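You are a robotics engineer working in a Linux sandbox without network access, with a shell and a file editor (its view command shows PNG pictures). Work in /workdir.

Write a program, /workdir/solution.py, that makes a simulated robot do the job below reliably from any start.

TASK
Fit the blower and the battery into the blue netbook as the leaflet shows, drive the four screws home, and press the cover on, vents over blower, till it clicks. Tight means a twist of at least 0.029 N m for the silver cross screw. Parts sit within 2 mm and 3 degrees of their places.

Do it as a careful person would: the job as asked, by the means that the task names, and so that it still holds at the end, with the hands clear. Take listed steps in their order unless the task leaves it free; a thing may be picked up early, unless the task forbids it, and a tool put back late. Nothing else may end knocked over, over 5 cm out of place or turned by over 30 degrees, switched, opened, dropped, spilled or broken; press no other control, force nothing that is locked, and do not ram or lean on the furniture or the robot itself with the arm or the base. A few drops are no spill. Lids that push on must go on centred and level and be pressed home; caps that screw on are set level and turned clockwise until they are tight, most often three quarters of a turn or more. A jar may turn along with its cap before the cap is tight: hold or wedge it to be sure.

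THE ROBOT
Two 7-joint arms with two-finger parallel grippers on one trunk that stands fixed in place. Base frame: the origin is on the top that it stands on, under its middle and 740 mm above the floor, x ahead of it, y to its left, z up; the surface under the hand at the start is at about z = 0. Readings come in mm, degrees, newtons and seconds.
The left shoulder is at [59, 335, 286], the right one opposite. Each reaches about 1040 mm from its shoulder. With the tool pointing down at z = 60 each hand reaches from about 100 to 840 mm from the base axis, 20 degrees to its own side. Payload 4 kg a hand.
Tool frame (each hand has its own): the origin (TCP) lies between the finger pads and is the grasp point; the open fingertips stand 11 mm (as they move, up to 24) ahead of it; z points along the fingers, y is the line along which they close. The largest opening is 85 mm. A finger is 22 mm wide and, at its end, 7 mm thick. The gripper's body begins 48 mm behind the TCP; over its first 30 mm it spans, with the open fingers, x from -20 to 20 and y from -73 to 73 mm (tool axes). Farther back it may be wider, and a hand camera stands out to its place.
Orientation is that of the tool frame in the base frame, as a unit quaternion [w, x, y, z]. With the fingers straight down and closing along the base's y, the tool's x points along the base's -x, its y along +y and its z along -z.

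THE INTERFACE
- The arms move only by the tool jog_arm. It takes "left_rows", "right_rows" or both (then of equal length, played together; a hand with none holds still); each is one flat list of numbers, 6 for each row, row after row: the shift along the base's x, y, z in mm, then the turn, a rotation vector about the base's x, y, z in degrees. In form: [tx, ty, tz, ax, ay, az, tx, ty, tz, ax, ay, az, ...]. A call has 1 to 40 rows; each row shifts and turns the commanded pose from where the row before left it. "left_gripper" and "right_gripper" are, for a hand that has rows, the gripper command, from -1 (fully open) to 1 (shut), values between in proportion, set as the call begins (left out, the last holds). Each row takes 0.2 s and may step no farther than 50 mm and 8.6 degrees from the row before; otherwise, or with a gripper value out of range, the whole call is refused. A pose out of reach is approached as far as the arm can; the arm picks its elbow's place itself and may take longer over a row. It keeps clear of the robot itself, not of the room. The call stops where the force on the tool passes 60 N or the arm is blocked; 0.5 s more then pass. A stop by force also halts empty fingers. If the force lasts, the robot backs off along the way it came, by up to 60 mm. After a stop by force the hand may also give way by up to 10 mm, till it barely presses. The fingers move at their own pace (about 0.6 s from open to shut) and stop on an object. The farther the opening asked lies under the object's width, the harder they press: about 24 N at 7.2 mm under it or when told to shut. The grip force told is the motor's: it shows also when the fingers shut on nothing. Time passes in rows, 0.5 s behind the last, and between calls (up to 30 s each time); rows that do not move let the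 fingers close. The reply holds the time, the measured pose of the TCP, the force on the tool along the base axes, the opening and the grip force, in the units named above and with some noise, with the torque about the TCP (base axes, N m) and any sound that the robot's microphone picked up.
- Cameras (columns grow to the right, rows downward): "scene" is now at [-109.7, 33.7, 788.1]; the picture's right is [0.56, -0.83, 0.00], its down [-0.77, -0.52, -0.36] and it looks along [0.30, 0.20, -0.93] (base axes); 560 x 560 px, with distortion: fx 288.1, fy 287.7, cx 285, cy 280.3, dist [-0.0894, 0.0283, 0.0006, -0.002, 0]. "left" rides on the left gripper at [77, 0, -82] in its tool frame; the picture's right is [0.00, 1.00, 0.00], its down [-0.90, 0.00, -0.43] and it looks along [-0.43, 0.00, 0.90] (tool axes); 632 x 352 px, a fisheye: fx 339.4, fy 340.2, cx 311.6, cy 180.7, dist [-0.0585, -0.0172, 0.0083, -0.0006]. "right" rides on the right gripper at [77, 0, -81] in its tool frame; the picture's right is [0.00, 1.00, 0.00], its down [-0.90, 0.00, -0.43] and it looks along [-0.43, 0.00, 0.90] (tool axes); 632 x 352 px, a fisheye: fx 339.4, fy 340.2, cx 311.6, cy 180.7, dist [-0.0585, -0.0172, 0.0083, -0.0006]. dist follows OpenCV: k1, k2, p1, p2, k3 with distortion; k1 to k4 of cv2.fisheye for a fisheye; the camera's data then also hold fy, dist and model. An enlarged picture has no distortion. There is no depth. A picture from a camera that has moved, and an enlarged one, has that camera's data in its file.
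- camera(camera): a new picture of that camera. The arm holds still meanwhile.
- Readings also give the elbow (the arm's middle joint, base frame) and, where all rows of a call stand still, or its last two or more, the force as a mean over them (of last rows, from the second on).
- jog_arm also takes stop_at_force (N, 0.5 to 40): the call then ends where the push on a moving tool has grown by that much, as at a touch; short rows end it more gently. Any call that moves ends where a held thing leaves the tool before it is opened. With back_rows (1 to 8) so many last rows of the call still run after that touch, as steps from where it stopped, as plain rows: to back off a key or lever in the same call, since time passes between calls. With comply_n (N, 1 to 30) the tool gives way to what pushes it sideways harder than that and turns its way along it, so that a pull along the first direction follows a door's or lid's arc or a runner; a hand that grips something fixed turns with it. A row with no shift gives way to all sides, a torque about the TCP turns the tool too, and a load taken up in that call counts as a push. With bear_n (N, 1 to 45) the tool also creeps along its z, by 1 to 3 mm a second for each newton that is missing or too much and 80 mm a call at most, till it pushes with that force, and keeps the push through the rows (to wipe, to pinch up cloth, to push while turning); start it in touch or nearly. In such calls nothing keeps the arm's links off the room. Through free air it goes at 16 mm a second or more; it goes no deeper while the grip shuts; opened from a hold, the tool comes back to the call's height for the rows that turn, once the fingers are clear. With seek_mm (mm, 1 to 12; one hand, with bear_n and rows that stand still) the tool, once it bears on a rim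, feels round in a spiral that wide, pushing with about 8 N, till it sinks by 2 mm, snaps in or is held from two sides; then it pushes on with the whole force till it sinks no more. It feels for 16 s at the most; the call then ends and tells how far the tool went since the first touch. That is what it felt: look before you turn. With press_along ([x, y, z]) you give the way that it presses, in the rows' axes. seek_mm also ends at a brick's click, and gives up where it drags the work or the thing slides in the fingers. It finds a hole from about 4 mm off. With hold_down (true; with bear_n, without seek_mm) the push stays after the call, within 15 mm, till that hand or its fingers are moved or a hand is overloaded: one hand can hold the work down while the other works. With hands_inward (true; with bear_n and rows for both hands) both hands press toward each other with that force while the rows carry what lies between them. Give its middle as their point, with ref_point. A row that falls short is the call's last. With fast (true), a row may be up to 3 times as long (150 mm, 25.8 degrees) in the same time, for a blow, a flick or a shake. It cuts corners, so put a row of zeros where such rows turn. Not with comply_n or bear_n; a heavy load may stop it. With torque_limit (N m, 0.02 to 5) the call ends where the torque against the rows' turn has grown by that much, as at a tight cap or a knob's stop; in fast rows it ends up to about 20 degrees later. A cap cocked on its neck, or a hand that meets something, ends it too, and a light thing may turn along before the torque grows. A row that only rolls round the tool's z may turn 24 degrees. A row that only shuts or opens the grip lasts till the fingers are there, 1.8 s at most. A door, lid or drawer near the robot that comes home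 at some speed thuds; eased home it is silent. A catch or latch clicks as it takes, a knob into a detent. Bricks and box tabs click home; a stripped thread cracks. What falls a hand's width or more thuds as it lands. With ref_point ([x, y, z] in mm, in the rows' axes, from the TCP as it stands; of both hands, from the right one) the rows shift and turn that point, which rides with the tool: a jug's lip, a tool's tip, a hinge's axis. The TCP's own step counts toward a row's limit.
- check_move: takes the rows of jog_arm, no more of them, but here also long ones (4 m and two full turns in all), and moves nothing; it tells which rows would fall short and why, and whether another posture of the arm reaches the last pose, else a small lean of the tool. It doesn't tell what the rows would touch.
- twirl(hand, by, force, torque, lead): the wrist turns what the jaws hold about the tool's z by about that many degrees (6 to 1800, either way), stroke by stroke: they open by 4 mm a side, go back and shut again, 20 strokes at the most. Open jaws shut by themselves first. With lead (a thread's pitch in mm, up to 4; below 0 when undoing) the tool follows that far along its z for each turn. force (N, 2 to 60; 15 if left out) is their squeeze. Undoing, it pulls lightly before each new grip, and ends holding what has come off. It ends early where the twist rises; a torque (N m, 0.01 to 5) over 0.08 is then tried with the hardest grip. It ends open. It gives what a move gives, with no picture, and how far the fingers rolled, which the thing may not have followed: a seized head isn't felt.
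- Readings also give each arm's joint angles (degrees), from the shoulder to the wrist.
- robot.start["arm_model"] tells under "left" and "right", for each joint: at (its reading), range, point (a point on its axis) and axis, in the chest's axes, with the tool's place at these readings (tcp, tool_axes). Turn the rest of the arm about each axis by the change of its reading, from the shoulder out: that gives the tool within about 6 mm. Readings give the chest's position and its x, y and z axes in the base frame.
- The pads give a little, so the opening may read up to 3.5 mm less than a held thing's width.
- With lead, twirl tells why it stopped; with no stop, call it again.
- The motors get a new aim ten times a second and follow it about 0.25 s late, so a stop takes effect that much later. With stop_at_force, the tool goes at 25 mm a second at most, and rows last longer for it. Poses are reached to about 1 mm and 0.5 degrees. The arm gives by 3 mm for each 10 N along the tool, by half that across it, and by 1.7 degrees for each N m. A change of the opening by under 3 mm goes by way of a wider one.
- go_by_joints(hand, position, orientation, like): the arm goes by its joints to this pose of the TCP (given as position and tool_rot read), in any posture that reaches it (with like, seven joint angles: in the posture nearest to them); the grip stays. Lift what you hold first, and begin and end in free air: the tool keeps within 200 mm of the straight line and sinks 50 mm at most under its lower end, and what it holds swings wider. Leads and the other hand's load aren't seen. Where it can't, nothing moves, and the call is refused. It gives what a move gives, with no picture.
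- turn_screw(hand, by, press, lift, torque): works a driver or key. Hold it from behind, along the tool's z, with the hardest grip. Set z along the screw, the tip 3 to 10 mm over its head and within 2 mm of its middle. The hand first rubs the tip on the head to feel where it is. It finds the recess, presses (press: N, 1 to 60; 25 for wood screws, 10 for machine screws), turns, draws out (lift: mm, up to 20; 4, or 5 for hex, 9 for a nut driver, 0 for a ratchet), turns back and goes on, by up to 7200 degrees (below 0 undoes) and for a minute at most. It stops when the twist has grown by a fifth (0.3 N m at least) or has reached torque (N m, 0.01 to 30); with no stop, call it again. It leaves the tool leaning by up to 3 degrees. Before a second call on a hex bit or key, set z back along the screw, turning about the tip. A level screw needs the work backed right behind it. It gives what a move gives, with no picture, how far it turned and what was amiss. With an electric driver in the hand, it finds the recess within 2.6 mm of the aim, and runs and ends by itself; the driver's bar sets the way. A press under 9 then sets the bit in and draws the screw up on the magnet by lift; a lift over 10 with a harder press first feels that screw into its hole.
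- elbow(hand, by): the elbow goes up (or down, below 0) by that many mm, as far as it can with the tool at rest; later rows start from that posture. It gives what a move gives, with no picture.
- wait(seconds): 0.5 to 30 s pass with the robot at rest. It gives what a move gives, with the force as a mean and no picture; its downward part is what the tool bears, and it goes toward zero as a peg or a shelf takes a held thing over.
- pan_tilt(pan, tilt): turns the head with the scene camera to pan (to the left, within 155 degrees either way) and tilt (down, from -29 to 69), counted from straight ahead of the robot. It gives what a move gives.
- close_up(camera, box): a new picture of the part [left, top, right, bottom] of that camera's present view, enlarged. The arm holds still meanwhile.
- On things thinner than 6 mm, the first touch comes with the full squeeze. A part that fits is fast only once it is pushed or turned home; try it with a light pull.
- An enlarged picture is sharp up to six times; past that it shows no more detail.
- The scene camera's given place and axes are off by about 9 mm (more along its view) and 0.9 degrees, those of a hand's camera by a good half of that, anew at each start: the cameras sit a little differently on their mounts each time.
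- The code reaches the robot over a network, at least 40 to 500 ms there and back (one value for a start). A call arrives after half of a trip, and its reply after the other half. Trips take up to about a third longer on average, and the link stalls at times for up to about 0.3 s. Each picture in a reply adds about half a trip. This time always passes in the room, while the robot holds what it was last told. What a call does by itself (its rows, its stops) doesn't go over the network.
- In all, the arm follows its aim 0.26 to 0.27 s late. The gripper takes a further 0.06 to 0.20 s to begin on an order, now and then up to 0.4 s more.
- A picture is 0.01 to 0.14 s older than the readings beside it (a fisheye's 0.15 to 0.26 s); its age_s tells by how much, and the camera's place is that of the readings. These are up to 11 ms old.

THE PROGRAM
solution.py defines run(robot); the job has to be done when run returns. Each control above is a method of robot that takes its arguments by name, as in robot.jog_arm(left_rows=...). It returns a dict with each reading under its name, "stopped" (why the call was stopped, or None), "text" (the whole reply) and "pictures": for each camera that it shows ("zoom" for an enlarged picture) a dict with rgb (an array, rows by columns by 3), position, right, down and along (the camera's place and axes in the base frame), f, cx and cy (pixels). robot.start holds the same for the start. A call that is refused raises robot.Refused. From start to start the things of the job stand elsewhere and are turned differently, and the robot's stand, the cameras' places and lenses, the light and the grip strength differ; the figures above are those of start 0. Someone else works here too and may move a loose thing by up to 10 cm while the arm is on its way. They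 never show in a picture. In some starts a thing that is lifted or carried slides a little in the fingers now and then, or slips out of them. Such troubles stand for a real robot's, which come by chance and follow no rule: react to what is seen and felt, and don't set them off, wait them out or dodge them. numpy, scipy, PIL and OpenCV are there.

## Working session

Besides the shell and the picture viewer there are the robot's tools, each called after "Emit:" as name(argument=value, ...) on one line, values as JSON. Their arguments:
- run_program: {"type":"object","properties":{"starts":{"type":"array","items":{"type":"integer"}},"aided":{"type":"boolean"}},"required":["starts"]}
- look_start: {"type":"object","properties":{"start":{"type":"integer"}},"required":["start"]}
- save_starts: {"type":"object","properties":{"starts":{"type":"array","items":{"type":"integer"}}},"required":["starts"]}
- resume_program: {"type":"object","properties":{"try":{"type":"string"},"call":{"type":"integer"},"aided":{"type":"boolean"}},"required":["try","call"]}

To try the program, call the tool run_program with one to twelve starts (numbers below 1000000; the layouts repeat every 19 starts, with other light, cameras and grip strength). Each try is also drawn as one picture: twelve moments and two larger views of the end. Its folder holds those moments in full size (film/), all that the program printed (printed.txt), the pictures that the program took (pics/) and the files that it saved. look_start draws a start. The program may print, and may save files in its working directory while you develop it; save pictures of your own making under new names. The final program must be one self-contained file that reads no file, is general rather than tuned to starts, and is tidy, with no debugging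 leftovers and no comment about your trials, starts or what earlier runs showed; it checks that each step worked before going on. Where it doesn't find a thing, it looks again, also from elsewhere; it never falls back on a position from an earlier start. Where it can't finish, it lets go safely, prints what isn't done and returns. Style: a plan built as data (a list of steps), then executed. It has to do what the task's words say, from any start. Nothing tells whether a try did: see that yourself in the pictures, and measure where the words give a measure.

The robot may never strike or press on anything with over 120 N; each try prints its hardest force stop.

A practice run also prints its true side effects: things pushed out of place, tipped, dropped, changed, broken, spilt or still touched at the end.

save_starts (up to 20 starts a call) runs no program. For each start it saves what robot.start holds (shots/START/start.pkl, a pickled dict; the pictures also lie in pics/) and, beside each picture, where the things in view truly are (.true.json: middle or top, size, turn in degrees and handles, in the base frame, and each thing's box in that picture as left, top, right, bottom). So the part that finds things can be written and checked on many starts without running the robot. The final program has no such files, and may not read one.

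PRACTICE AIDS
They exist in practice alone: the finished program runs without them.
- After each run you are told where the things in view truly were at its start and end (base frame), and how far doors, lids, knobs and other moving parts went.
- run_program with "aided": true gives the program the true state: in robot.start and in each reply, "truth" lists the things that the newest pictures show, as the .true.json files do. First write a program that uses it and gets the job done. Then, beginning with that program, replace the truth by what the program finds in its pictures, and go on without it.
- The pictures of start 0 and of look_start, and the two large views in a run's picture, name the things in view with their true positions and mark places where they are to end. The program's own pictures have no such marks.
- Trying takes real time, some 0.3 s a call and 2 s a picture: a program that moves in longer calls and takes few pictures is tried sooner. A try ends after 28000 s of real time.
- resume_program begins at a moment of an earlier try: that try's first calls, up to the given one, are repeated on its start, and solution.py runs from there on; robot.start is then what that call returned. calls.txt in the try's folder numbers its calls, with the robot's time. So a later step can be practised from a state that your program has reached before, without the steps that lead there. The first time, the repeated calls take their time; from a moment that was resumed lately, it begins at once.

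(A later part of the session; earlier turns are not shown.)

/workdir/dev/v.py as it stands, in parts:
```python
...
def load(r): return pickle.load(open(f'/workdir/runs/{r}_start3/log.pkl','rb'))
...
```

```bash
cd /workdir; r=$(ls -d runs/*046*122* | head -1); echo $r; grep -n "STEP\|TROUBLE" $r/trace.txt | head -30; sed -n '/fit the blower/,$p' $r/trace.txt | cut -c1-220 | head -90
```

```text
runs/046_start122
1:[0 p0 t0] STEP 0 look at the table | screws [] {}
28:[57 p26 t87] STEP 1 bring the netbook within reach | screws [('ST', 195.5, -365.5, 0.0), ('ST', 195.8, -386.8, 0.0), ('ST', 147.6, 111.2, 0.0), ('ST', 416.8, -93.0, 0.0), ('ST', 33.2, -94.2, 0.0), ('ST', 21.5, 172.5, 0.0)] {}
33:[57 p26 t87] STEP 2 fit the blower | screws [('ST', 195.5, -365.5, 0.0), ('ST', 195.8, -386.8, 0.0), ('ST', 147.6, 111.2, 0.0), ('ST', 416.8, -93.0, 0.0), ('ST', 33.2, -94.2, 0.0), ('ST', 21.5, 172.5, 0.0)] {}
59:[95 p34 t207] TROUBLE Trouble('the held thing slipped out of the fingers') at command < _cmded < hop < nudge < settle < hold_at < feel < ease_in < fit_part
60:[95 p34 t207] STEP 3 raise the hand clear and empty it | screws [('ST', 195.5, -365.5, 0.0), ('ST', 195.8, -386.8, 0.0), ('ST', 147.6, 111.2, 0.0), ('ST', 416.8, -93.0, 0.0), ('ST', 33.2, -94.2, 0.0), ('ST', 21.5, 172.5, 0.0)] {}
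62:[97 p34 t210] STEP 4 fit the blower | screws [('ST', 195.5, -365.5, 0.0), ('ST', 195.8, -386.8, 0.0), ('ST', 147.6, 111.2, 0.0), ('ST', 416.8, -93.0, 0.0), ('ST', 33.2, -94.2, 0.0), ('ST', 21.5, 172.5, 0.0)] {}
99:[136 p44 t283] TROUBLE Trouble('the held thing slipped out of the fingers') at command < _cmded < hop < travel < face < face < view_of < locate < bring < fit_part
100:[136 p44 t283] STEP 5 raise the hand clear and empty it | screws [('ST', 195.5, -365.5, 0.0), ('ST', 195.8, -386.8, 0.0), ('ST', 147.6, 111.2, 0.0), ('ST', 416.8, -93.0, 0.0), ('ST', 33.2, -94.2, 0.0), ('ST', 21.5, 172.5, 0.0)] {}
101:[136 p44 t283] STEP 6 fit the blower | screws [('ST', 195.5, -365.5, 0.0), ('ST', 195.8, -386.8, 0.0), ('ST', 147.6, 111.2, 0.0), ('ST', 416.8, -93.0, 0.0), ('ST', 33.2, -94.2, 0.0), ('ST', 21.5, 172.5, 0.0)] {}
186:[273 p114 t596] TROUBLE Trouble('the blower is not in sight') at locate < sight < pick < bring < fit_part
187:[273 p114 t596] STEP 7 raise the hand clear and empty it | screws [('ST', 195.5, -365.5, 0.0), ('ST', 195.8, -386.8, 0.0), ('ST', 147.6, 111.2, 0.0), ('ST', 416.8, -93.0, 0.0), ('ST', 33.2, -94.2, 0.0), ('ST', 21.5, 172.5, 0.0), ('ST', 199.5, -420.0, 0.0)] {}
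188:[273 p114 t596] STEP 8 fit the blower | screws [('ST', 195.5, -365.5, 0.0), ('ST', 195.8, -386.8, 0.0), ('ST', 147.6, 111.2, 0.0), ('ST', 416.8, -93.0, 0.0), ('ST', 33.2, -94.2, 0.0), ('ST', 21.5, 172.5, 0.0), ('ST', 199.5, -420.0, 0.0)] {}
273:[414 p184 t940] TROUBLE Trouble('the blower is not in sight') at locate < sight < pick < bring < fit_part
274:[414 p184 t940] STEP 9 raise the hand clear and empty it | screws [('ST', 195.5, -365.5, 0.0), ('ST', 195.8, -386.8, 0.0), ('ST', 147.6, 111.2, 0.0), ('ST', 416.8, -93.0, 0.0), ('ST', 33.2, -94.2, 0.0), ('ST', 21.5, 172.5, 0.0), ('ST', 199.5, -420.0, 0.0)] {}
275:[414 p184 t940] STEP 10 fit the blower | screws [('ST', 195.5, -365.5, 0.0), ('ST', 195.8, -386.8, 0.0), ('ST', 147.6, 111.2, 0.0), ('ST', 416.8, -93.0, 0.0), ('ST', 33.2, -94.2, 0.0), ('ST', 21.5, 172.5, 0.0), ('ST', 199.5, -420.0, 0.0)] {}
360:[552 p254 t1267] TROUBLE Trouble('the blower is not in sight') at locate < sight < pick < bring < fit_part
361:[552 p254 t1267] STEP 11 raise the hand clear and empty it | screws [('ST', 195.5, -365.5, 0.0), ('ST', 195.8, -386.8, 0.0), ('ST', 147.6, 111.2, 0.0), ('ST', 416.8, -93.0, 0.0), ('ST', 33.2, -94.2, 0.0), ('ST', 21.5, 172.5, 0.0), ('ST', 199.5, -420.0, 0.0)] {}
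362:[552 p254 t1267] STEP 12 fit the blower | screws [('ST', 195.5, -365.5, 0.0), ('ST', 195.8, -386.8, 0.0), ('ST', 147.6, 111.2, 0.0), ('ST', 416.8, -93.0, 0.0), ('ST', 33.2, -94.2, 0.0), ('ST', 21.5, 172.5, 0.0), ('ST', 199.5, -420.0, 0.0)] {}
447:[690 p324 t1591] TROUBLE Trouble('the blower is not in sight') at locate < sight < pick < bring < fit_part
448:[690 p324 t1591] STEP 13 raise the hand clear and empty it | screws [('ST', 195.5, -365.5, 0.0), ('ST', 195.8, -386.8, 0.0), ('ST', 147.6, 111.2, 0.0), ('ST', 416.8, -93.0, 0.0), ('ST', 33.2, -94.2, 0.0), ('ST', 21.5, 172.5, 0.0), ('ST', 199.5, -420.0, 0.0)] {}
449:[690 p324 t1591] STEP 14 fit the blower | screws [('ST', 195.5, -365.5, 0.0), ('ST', 195.8, -386.8, 0.0), ('ST', 147.6, 111.2, 0.0), ('ST', 416.8, -93.0, 0.0), ('ST', 33.2, -94.2, 0.0), ('ST', 21.5, 172.5, 0.0), ('ST', 199.5, -420.0, 0.0)] {}
534:[828 p394 t1917] TROUBLE Trouble('the blower is not in sight') at locate < sight < pick < bring < fit_part
535:[828 p394 t1917] STEP 15 raise the hand clear and empty it | screws [('ST', 195.5, -365.5, 0.0), ('ST', 195.8, -386.8, 0.0), ('ST', 147.6, 111.2, 0.0), ('ST', 416.8, -93.0, 0.0), ('ST', 33.2, -94.2, 0.0), ('ST', 21.5, 172.5, 0.0), ('ST', 199.5, -420.0, 0.0)] {}
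536:[828 p394 t1917] STEP 16 fit the blower | screws [('ST', 195.5, -365.5, 0.0), ('ST', 195.8, -386.8, 0.0), ('ST', 147.6, 111.2, 0.0), ('ST', 416.8, -93.0, 0.0), ('ST', 33.2, -94.2, 0.0), ('ST', 21.5, 172.5, 0.0), ('ST', 199.5, -420.0, 0.0)] {}
621:[966 p464 t2244] TROUBLE Trouble('the blower is not in sight') at locate < sight < pick < bring < fit_part
622:[966 p464 t2244] STEP 17 raise the hand clear and empty it | screws [('ST', 195.5, -365.5, 0.0), ('ST', 195.8, -386.8, 0.0), ('ST', 147.6, 111.2, 0.0), ('ST', 416.8, -93.0, 0.0), ('ST', 33.2, -94.2, 0.0), ('ST', 21.5, 172.5, 0.0), ('ST', 199.5, -420.0, 0.0)] {}
623:[966 p464 t2244] STEP 18 fit the blower | screws [('ST', 195.5, -365.5, 0.0), ('ST', 195.8, -386.8, 0.0), ('ST', 147.6, 111.2, 0.0), ('ST', 416.8, -93.0, 0.0), ('ST', 33.2, -94.2, 0.0), ('ST', 21.5, 172.5, 0.0), ('ST', 199.5, -420.0, 0.0)] {}
708:[1104 p534 t2571] TROUBLE Trouble('the blower is not in sight') at locate < sight < pick < bring < fit_part
709:[1104 p534 t2571] STEP 19 raise the hand clear and empty it | screws [('ST', 195.5, -365.5, 0.0), ('ST', 195.8, -386.8, 0.0), ('ST', 147.6, 111.2, 0.0), ('ST', 416.8, -93.0, 0.0), ('ST', 33.2, -94.2, 0.0), ('ST', 21.5, 172.5, 0.0), ('ST', 199.5, -420.0, 0.0)] {}
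710:[1104 p534 t2571] STEP 20 fit the blower | screws [('ST', 195.5, -365.5, 0.0), ('ST', 195.8, -386.8, 0.0), ('ST', 147.6, 111.2, 0.0), ('ST', 416.8, -93.0, 0.0), ('ST', 33.2, -94.2, 0.0), ('ST', 21.5, 172.5, 0.0), ('ST', 199.5, -420.0, 0.0)] {}
[57 p26 t87] STEP 2 fit the blower | screws [('ST', 195.5, -365.5, 0.0), ('ST', 195.8, -386.8, 0.0), ('ST', 147.6, 111.2, 0.0), ('ST', 416.8, -93.0, 0.0), ('ST', 33.2, -94.2, 0.0), ('ST', 21.5, 172.5, 0.0)] {}
[57 p26 t87]   best_grasp blower -> Grasp(left [0.0, 19.0, 23.9, -90.0, 0.0] [56.0, 45.0, 0.0, 97.0, 0.0, 37.0, -59.0] 14)
[64 p27 t132]   search NETBOOK [p26] -> Fit([286.7, 298.6, -4.8, -90.1, 0.6] 0.88 0.84)
[75 p31 t158]   search NETBOOK [p27] -> Fit([286.9, 298.5, -4.9, -90.0, 0.6] 0.94 0.87)
[75 p31 t158]   search NETBOOK [p28] -> Fit([283.2, 297.6, -5.0, -90.1, 0.4] 0.96 1.00)
[75 p31 t158]   search NETBOOK [p29] -> Fit([282.8, 303.5, -3.8, -89.9, 0.5] 0.87 0.88)
[75 p31 t158]   search NETBOOK [p30] -> Fit([283.0, 300.5, -5.4, -90.2, 0.5] 0.96 0.97)
[75 p31 t158]   measure NETBOOK [p27 p28 p29 p30] -> Fit([284.9, 300.3, -0.6, -90.2, 0.0] 0.94 1.00)
[76 p31 t166]    TRUE new case fan [220.0, -200.0, 5.0] -90.0 0 (first)
[77 p31 t169]    TRUE leaflet [479.0, -400.0, 133.0] -90.0 0 
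[80 p32 t170]   search BLOWER [p31] -> Fit([318.7, -75.7, 0.0, -86.1, 0.0] 0.97 0.95)
[80 p32 t170]   screw_heads -> [Head([319.4, -76.3, 0.0] 0.55 0.09) Head([314.8, -72.3, 0.0] 0.54 0.08) Head([315.7, -79.6, 0.0] 0.54 0.11) Head([311.9, -76.3, 0.0] 0.53 0.14) Head([297.2, -48.1, 0.0] 0.51 0.39) Head([34
[80 p32 t170]   screw_heads -> [Head([315.0, -72.6, 8.0] 0.56 0.09) Head([319.2, -76.3, 8.0] 0.56 0.09) Head([315.2, -79.2, 8.0] 0.55 0.12) Head([320.1, -101.8, 8.0] 0.55 0.11) Head([300.7, -49.5, 8.0] 0.53 0.21) Head([3
[80 p32 t170]   best_grasp blower -> Grasp(left [0.0, 19.0, 23.9, -90.0, 0.0] [56.0, 45.0, 0.0, 97.0, 0.0, 38.0, -59.0] 24)
[81 p32 t173]   jog {'left_gripper': -0.47887323943661975} [342.6, -50.1, 71.3, -135.1, 155.0] j3,7 [0.0, 124.0] open 63.1 [-0.3, 0.1, 0.2] [-0.04, -0.02, 0.0] 
[84 p33 t184]   fit_lying BLOWER [p31 p32] -> Fit([318.9, -75.6, 0.0, -86.0, 0.0] 0.94 0.95)
[84 p33 t184]   measure BLOWER [p32] -> Fit([318.9, -75.6, 0.0, -86.0, 0.0] 0.89 0.94)
[86 p33 t189]   lower_fingers None [337.9, -74.3, 23.9, 4.0, 180.0] -> True
[87 p33 t191]   jog {'left_gripper': 1.0} [338.2, -74.1, 23.7, 3.9, 179.7] j3,7 [1.0, -58.0] open 49.2 [0.1, -1.3, 0.4] [0.01, 0.06, -0.03] 
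[87 p33 t191]   hold blower [-19.3, 0.1, 23.7, 89.9, 179.7] -> None
[88 p33 t192]   take blower -> True
[93 p33 t205]    TRUE cover rest [212.0, 669.0, 10.0] 105.0 0 (first)
[94 p34 t205]   measure BLOWER [p33] -> Fit([329.4, 385.5, 41.5, -90.1, 0.1] 0.43 0.08)
[94 p34 t205]   measure BLOWER [p33] -> Fit([329.4, 385.5, 41.6, -90.1, 0.1] 0.43 0.08)
[94 p34 t205]   measure NETBOOK [p33] -> Fit([284.8, 301.0, 0.0, -90.2, 0.0] 0.77 0.44)
[95 p34 t207]    !! go_by_joints stopped (left hand): the held thing left the tool; the commanded pose is now the measured one
[95 p34 t207] TROUBLE Trouble('the held thing slipped out of the fingers') at command < _cmded < hop < nudge < settle < hold_at < feel < ease_in < fit_part
[95 p34 t207] STEP 3 raise the hand clear and empty it | screws [('ST', 195.5, -365.5, 0.0), ('ST', 195.8, -386.8, 0.0), ('ST', 147.6, 111.2, 0.0), ('ST', 416.8, -93.0, 0.0), ('ST', 33.2, -94.2, 0.0), ('ST', 21.5, 172.5,
[96 p34 t208]   jog {'left_gripper': 0.7863849765258216} [348.1, 385.4, 63.7, -0.1, 179.8] j3,7 [-0.0, 12.0] open 10.0 [-0.2, 0.5, -0.7] [0.01, 0.01, -0.03] 
[97 p34 t210] STEP 4 fit the blower | screws [('ST', 195.5, -365.5, 0.0), ('ST', 195.8, -386.8, 0.0), ('ST', 147.6, 111.2, 0.0), ('ST', 416.8, -93.0, 0.0), ('ST', 33.2, -94.2, 0.0), ('ST', 21.5, 172.5, 0.0)] {}
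[97 p34 t210]   best_grasp blower -> Grasp(left [-0.0, 19.0, 23.9, -90.0, 0.0] [-11.0, 31.0, 0.0, 135.0, -0.0, 14.0, 11.0] 25)
[100 p35 t218]   search BLOWER [p34] -> Fit([329.1, 385.4, 14.9, -90.2, 7.8] 0.96 0.95)
[100 p35 t218]   screw_heads -> [Head([267.1, 359.6, 0.0] 0.82 0.00) Head([373.3, 353.9, 0.0] 0.54 0.24) Head([327.8, 381.6, 0.0] 0.54 0.14) Head([273.4, 434.2, 0.0] 0.53 0.10) Head([390.3, 340.4, 0.0] 0.53 0.07) Head([3
[100 p35 t218]   screw_heads -> [Head([328.4, 382.4, 22.9] 0.56 0.11) Head([328.6, 388.8, 22.9] 0.56 0.14) Head([324.2, 386.6, 22.9] 0.55 0.12) Head([319.4, 403.6, 22.9] 0.51 0.02) Head([367.4, 426.7, 22.9] 0.50 0.15) He
[100 p35 t218]   best_grasp blower -> Grasp(left [-0.0, 19.0, 23.9, -90.0, 0.0] [-12.0, 33.0, 0.0, 127.0, -2.0, 28.0, 14.0] 25)
[101 p35 t221]   jog {'left_gripper': -0.47887323943661975} [298.2, 438.1, 94.3, -59.9, 170.2] j3,7 [-1.0, 115.0] open 62.7 [-0.2, -1.2, 0.2] [-0.03, 0.03, 0.0] 
[104 p36 t228]   fit_lying BLOWER [p34 p35] -> Fit([329.1, 385.4, 14.9, -90.2, 8.7] 0.90 0.95)
[104 p36 t228]   measure BLOWER [p35] -> Fit([329.1, 385.4, 14.9, -90.2, 8.7] 0.82 0.94)
[107 p36 t234]   lower_fingers None [351.3, 386.3, 35.7, -0.6, 171.3] -> True
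[108 p36 t236]   jog {'left_gripper': 1.0} [351.5, 385.5, 36.2, -0.8, 171.3] j3,7 [1.0, 15.0] open 52.0 [-1.1, -4.2, 3.8] [-0.3, -0.04, -0.18] 
[108 p36 t236]   hold blower [-19.1, -0.7, 24.3, 89.8, 179.9] -> None
[108 p36 t237]    TRUE blue netbook [286.0, 301.0, 30.0] -90.0 10 
[109 p36 t237]   take blower -> True
[112 p37 t240]   measure BLOWER [p36] -> Fit([329.5, 386.7, 40.4, -90.8, 1.0] 0.81 0.73)
[112 p37 t240]   measure BLOWER [p36] -> Fit([329.5, 386.7, 40.4, -90.8, 1.0] 0.81 0.73)
[112 p37 t240]   hold blower [-18.7, -1.4, 24.3, 90.8, 179.2] -> None
[112 p37 t240]   measure NETBOOK [p36] -> Fit([285.1, 302.3, 0.0, -89.4, 0.0] 0.18 0.38)
[112 p37 t243]    TRUE blue netbook [270.0, 292.0, 92.0] -102.0 60 
[113 p37 t245]    TRUE blue netbook [193.0, 257.0, 164.0] -117.0 77 
[116 p38 t246]   search NETBOOK [p37] -> None
[116 p38 t249]    TRUE blue netbook [193.0, 259.0, 261.0] -118.0 77 
[119 p39 t251]   search NETBOOK [p38] -> None
[122 p40 t257]   search NETBOOK [p39] -> None
[125 p41 t261]   search NETBOOK [p40] -> None
[125 p41 t265]    TRUE blue netbook [209.0, 260.0, 173.0] -133.0 65 
[128 p42 t266]   search NETBOOK [p41] -> None
[128 p42 t270]    TRUE blue netbook [211.0, 264.0, 267.0] -148.0 65 
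[131 p43 t271]   search NETBOOK [p42] -> None
[131 p43 t276]    TRUE blue netbook [167.0, 303.0, 208.0] -143.0 76 
[132 p43 t279]    TRUE netbook blower [221.0, 366.0, 193.0] -133.0 88 
[132 p43 t279]    TRUE blue netbook [164.0, 304.0, 149.0] -133.0 88 
[135 p44 t280]   search NETBOOK [p43] -> None
[135 p44 t283]    TRUE netbook blower [190.0, 515.0, 4.0] -128.0 180 
[135 p44 t283]    TRUE blue netbook [257.0, 205.0, 24.0] -146.0 5 
[136 p44 t283]    !! go_by_joints heard: thud
[136 p44 t283]    !! go_by_joints stopped (left hand): the held thing left the tool; the commanded pose is now the measured one
[136 p44 t283] TROUBLE Trouble('the held thing slipped out of the fingers') at command < _cmded < hop < travel < face < face < view_of < locate < bring < fit_part
[136 p44 t283] STEP 5 raise the hand clear and empty it | screws [('ST', 195.5, -365.5, 0.0), ('ST', 195.8, -386.8, 0.0), ('ST', 147.6, 111.2, 0.0), ('ST', 416.8, -93.0, 0.0), ('ST', 33.2, -94.2, 0.0), ('ST', 21.5, 172.5
[136 p44 t283] STEP 6 fit the blower | screws [('ST', 195.5, -365.5, 0.0), ('ST', 195.8, -386.8, 0.0), ('ST', 147.6, 111.2, 0.0), ('ST', 416.8, -93.0, 0.0), ('ST', 33.2, -94.2, 0.0), ('ST', 21.5, 172.5, 0.0)] {}
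[136 p44 t283]   best_grasp blower -> None
[140 p45 t289]   search BLOWER [p44] -> None
[140 p45 t289]   search BLOWER [p44] -> None
[140 p45 t289]   search BLOWER [p44] -> None
[140 p45 t289]   search BLOWER [p44] -> None
[143 p46 t295]   search BLOWER [p45] -> None
[143 p46 t295]   search BLOWER [p45] -> None
[143 p46 t295]   search BLOWER [p45] -> None
[143 p46 t295]   search BLOWER [p45] -> None
[178 p67 t349]   search NETBOOK [p46 p47 p48 p49 p50 p51] -> Fit([257.3, 204.7, 11.5, -146.1, 4.5] 0.91 1.00)
[178 p67 t349]   search BLOWER [p46 p47 p48 p49 p50 p51] -> None
[178 p67 t349]   search BATTERY [p46 p47 p48 p49 p50 p51] -> Fit([287.4, 82.5, 12.0, 4.2, 0.0] 0.79 0.95)
[178 p67 t349]   search COVER [p46 p47 p48 p49 p50 p51] -> Fit([213.1, 687.8, 16.0, 85.9, 0.0] 1.00 0.96)
[178 p67 t349]   search FOOT [p46 p47 p48 p49 p50 p51] -> Fit([483.4, -3.5, 0.0, 4.5, 0.0] 0.97 0.87)
[178 p67 t349]   specks -> [[196.2, -365.0] [196.5, -386.5]]
[178 p67 t349]   specks -> []
[178 p67 t349]   specks -> [[197.8, -352.0] [197.5, -373.5] [199.5, -420.0]]
[178 p67 t349]   specks -> [[416.8, -92.0] [33.6, -93.6]]
[178 p67 t349]   specks -> []
[178 p67 t349]   specks -> []
[178 p67 t349]   specks -> [[21.8, 172.8]]
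```

```bash
cd /workdir/dev; cat pv.py; python3 pv.py 046_start122 600 2 33 34 35 36
```

```text
from v import *
# pv.py run size ncols idx...
V,C=loadlog(sys.argv[1]); size=int(sys.argv[2])
ims=[]
for i in sys.argv[4:]:
    v=V[int(i)]; I=overlay(v,None,None,size,text=f'{i} {v.tag}'); ims.append(I)
sheet(ims,int(sys.argv[3]))
```

View /tmp/a.png

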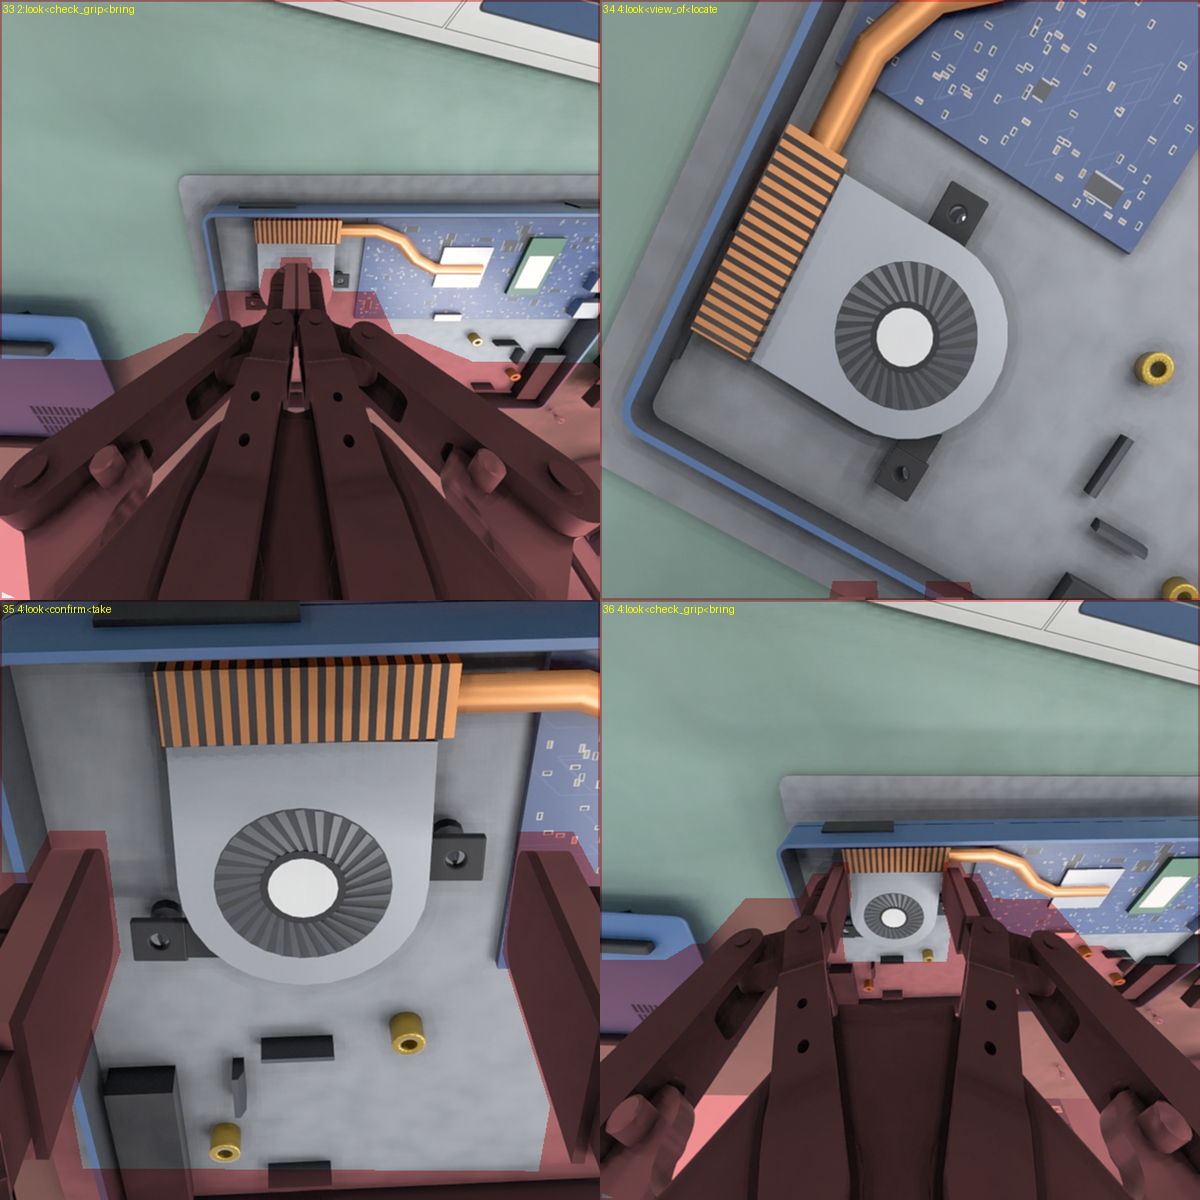

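```bash
cd /workdir/dev; cat v.py | head -60; cat > w1.py <<'E'
import pickle,glob,re,numpy as np,collections
def stream(p):
    f=open(p,'rb')
    while f.peek(1):
        try: yield pickle.load(f)
        except Exception: return
st=collections.defaultdict(list)
for d in sorted(glob.glob('/workdir/runs/04[3-6]_*')):
    try: C=list(stream(d+'/calls.bin'))
    except Exception as e: continue
    L=open(d+'/trace.txt').read().splitlines()
    for i,l in enumerate(L):
        m=re.match(r'\[(\d+) .*take (\w+).* -> True',l)
        if m:
            n=int(m.group(1))
            k=max(j for j in range(n) if any(v==1.0 for kk,v in C[j][1].items() if kk.endswith('_gripper')))
            side=[kk for kk in C[k][1] if kk.endswith('_gripper')][0].split('_')[0]
            a,b=C[k][2],C[n-1][2]
            w=[c[2] for c in C[n:n+14] if c[0]=='wait']
            st[m.group(2)].append((a[side+'_opening'],a[side+'_contact_force'],b[side+'_contact_force'],w[0][side+'_contact_force'] if w else None,d[-12:]))
for k,v in st.items():
    print(k,len(v))
    print('  open',sorted(x[0] for x in v) if len(v)<70 else np.percentile([x[0] for x in v],[0,2,10,50,90,98,100]))
    print('  shut |F|',np.round(np.percentile([np.linalg.norm(x[1]) for x in v],[0,10,50,90,100]),1))
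    print('  lift Fz',np.round(np.percentile([x[2][2] for x in v],[0,2,10,50,90,100]),1))
    print('  wait Fz',np.round(np.percentile([x[3][2] for x in v if x[3]],[0,2,10,50,90,100]),1))
C=list(stream('/workdir/runs/046_start122/calls.bin'))
for c in C[105:114]: print(c[0],c[2].get('left_contact_force'),c[2].get('left_torque'),c[2].get('left_position'))
E
python3 w1.py
```

```text
import sys,pickle,glob,numpy as np,cv2,time
from PIL import Image,ImageDraw
for f in sorted(glob.glob('/workdir/src/[a-y]_*.py')): exec(compile(open(f).read(),f,'exec'))
np.set_printoptions(precision=2,suppress=True,linewidth=170)
def qpose(p,q):
    T=np.eye(4); T[:3,:3]=Rotation.from_quat([q[1],q[2],q[3],q[0]]).as_matrix(); T[:3,3]=p; return T
MOUNT={'left':np.zeros(6),'right':np.zeros(6),'scene':np.zeros(6)}
def oldview(p):
    if p['cam']=='scene':
        c=np.eye(4); c[:3,3]=p['position']; return View(p,c,MOUNT['scene'])
    T=qpose(p['tcp'],p['quat']); v=View(p,T@flat(77.2,0,-81.4),MOUNT[p['cam']]); v.tool=T; return v
def load(r): return pickle.load(open(f'/workdir/runs/{r}_start3/log.pkl','rb'))
def overlay(view,model,pose,size=None,reach=0.8,text=''):
    im=(255*(view.rgb/255)**0.7); im[view.clear==0]*=(1,0.6,0.6); k=2
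    I=Image.fromarray(im.astype(np.uint8)).resize((im.shape[1]*k,)*2,Image.BICUBIC); d=ImageDraw.Draw(I)
    if model is not None:
      m=match_edges(model,pose,view,reach)
      for u,f,o in zip(view.pixels(apply(pose,m.points)),m.found,m.offsets):
        x,y=(u+0.5)*k; d.ellipse([x-2,y-2,x+2,y+2],fill=(0,255,0) if f and abs(o)<1 else (255,0,0))
    if size: I=I.resize((size,size),Image.LANCZOS)
    ImageDraw.Draw(I).text((3,3),text,fill=(255,255,0))
    return I
def sheet(ims,n,path='/tmp/a.png'):
    w,h=ims[0].size; W=Image.new('RGB',(w*n,h*((len(ims)+n-1)//n)))
    for k,I in enumerate(ims): W.paste(I,((k%n)*w,(k//n)*h))
    W.save(path)
def show(T): return np.r_[T[:3,3],yaw_of(T),tilt_of(T)]
class Lazy:
    def __init__(s,L,mounts): s.L,s.mounts=L,mounts
    def __len__(s): return len(s.L)
    def __getitem__(s,i):
        if isinstance(i,slice): return [s[k] for k in range(len(s.L))[i]]
        d=s.L[i]; v=View.__new__(View); v.__dict__.update(d); v.index=i
        v.rgb=cv2.imdecode(np.frombuffer(d['rgb'],np.uint8),1).astype(np.float32); v.clear=cv2.imdecode(np.frombuffer(d['clear'],np.uint8),0)
        if s.mounts is not None: v.mount=s.mounts[d['cam']]
        return v
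import os
def stream(path):
    f=open(path,'rb'); out=[]
    try:
        while f.peek(1): out.append(pickle.load(f))
    except Exception: pass
    return out
def loadlog(run,mounts=None):
    d=glob.glob(f'/workdir/runs/{run}')[0]
    L,C=(stream(d+'/pics.bin'),stream(d+'/calls.bin')) if os.path.exists(d+'/pics.bin') else pickle.load(open(d+'/log.pkl','rb')); return Lazy(L,mounts),C
def truth_of(V,name):
    T=[]
    for v in V:
        for t in v.truth or []:
            if t['name']==name and not any(np.linalg.norm(np.subtract(t['centre'],u['centre']))<3 for u in T): T.append(t)
    return T
blower 11
  open [48.6, 48.8, 48.8, 48.8, 49.0, 49.0, 49.0, 49.1, 49.2, 49.2, 52.0]
  shut |F| [0.6 0.6 1.1 3.  5.8]
  lift Fz [-5.3 -4.5 -1.2 -0.4  0.4  0.5]
  wait Fz [-4.1 -3.3 -0.2 -0.1  0.9  1.2]
battery 9
  open [51.7, 51.7, 51.9, 51.9, 52.0, 52.0, 52.0, 52.1, 52.1]
  shut |F| [0.2 0.4 0.8 1.2 1.2]
  lift Fz [-2.9 -2.8 -2.4 -1.8 -0.8 -0.6]
  wait Fz [-2.4 -2.4 -2.3 -1.9 -1.2 -1.2]
screw 42
  open [6.9, 7.0, 7.1, 7.1, 7.1, 7.1, 7.1, 7.2, 7.2, 7.2, 7.2, 7.2, 7.2, 7.2, 7.2, 7.2, 7.2, 7.2, 7.3, 7.3, 7.3, 7.3, 7.3, 7.3, 7.3, 7.3, 7.3, 7.3, 7.3, 7.3, 7.4, 7.4, 7.4, 7.4, 7.4, 7.5, 7.5, 7.5, 7.5, 7.6, 7.6, 7.7]
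  shut |F| [0.2 0.3 0.8 1.3 1.5]
  lift Fz [-0.9 -0.8 -0.5 -0.   0.5  0.6]
  wait Fz [-0.8 -0.7 -0.5  0.1  0.5  0.8]
screwdriver 18
  open [21.1, 21.1, 21.1, 21.2, 21.2, 21.3, 21.3, 21.4, 21.4, 21.4, 21.5, 21.5, 21.6, 21.6, 21.6, 21.6, 22.0, 22.7]
  shut |F| [0.3 0.4 0.8 1.5 1.6]
  lift Fz [-1.6 -1.5 -1.3 -0.5 -0.1  0.3]
  wait Fz [-1.6 -1.4 -1.  -0.4  0.3 14.3]
cover 11
  open [9.7, 9.7, 9.8, 9.8, 10.1, 10.1, 10.1, 10.1, 10.1, 10.2, 10.2]
  shut |F| [0.5 0.6 0.9 1.2 3. ]
  lift Fz [-1.6 -1.5 -1.3 -1.2 -0.5 -0.2]
  wait Fz [-1.5 -1.5 -1.5 -1.  -0.3 -0.2]
jog_arm [0.3, 0.3, 0.0] [0.0, -0.01, 0.0] [350.9, 386.2, 40.1]
go_by_joints [0.5, 0.7, -0.5] [0.03, 0.0, 0.0] [351.4, 386.1, 35.8]
jog_arm [-1.1, -4.2, 3.8] [-0.3, -0.04, -0.18] [351.5, 385.5, 36.2]
go_by_joints [-2.4, -0.8, -5.3] [0.32, -0.01, -0.19] [350.7, 385.1, 66.3]
go_by_joints [0.1, -2.1, -4.2] [-0.14, 0.01, 0.26] [348.3, 385.2, 64.7]
wait [0.0, -0.1, -4.1] [-0.21, 0.11, 0.19] [348.2, 385.3, 64.7]
close_up None None None
go_by_joints [-0.3, 1.3, -6.9] [0.53, -0.14, -0.11] [308.0, 369.3, 177.1]
go_by_joints [-0.4, 0.4, -8.1] [0.63, -0.26, -0.01] [230.9, 331.4, 256.2]
```

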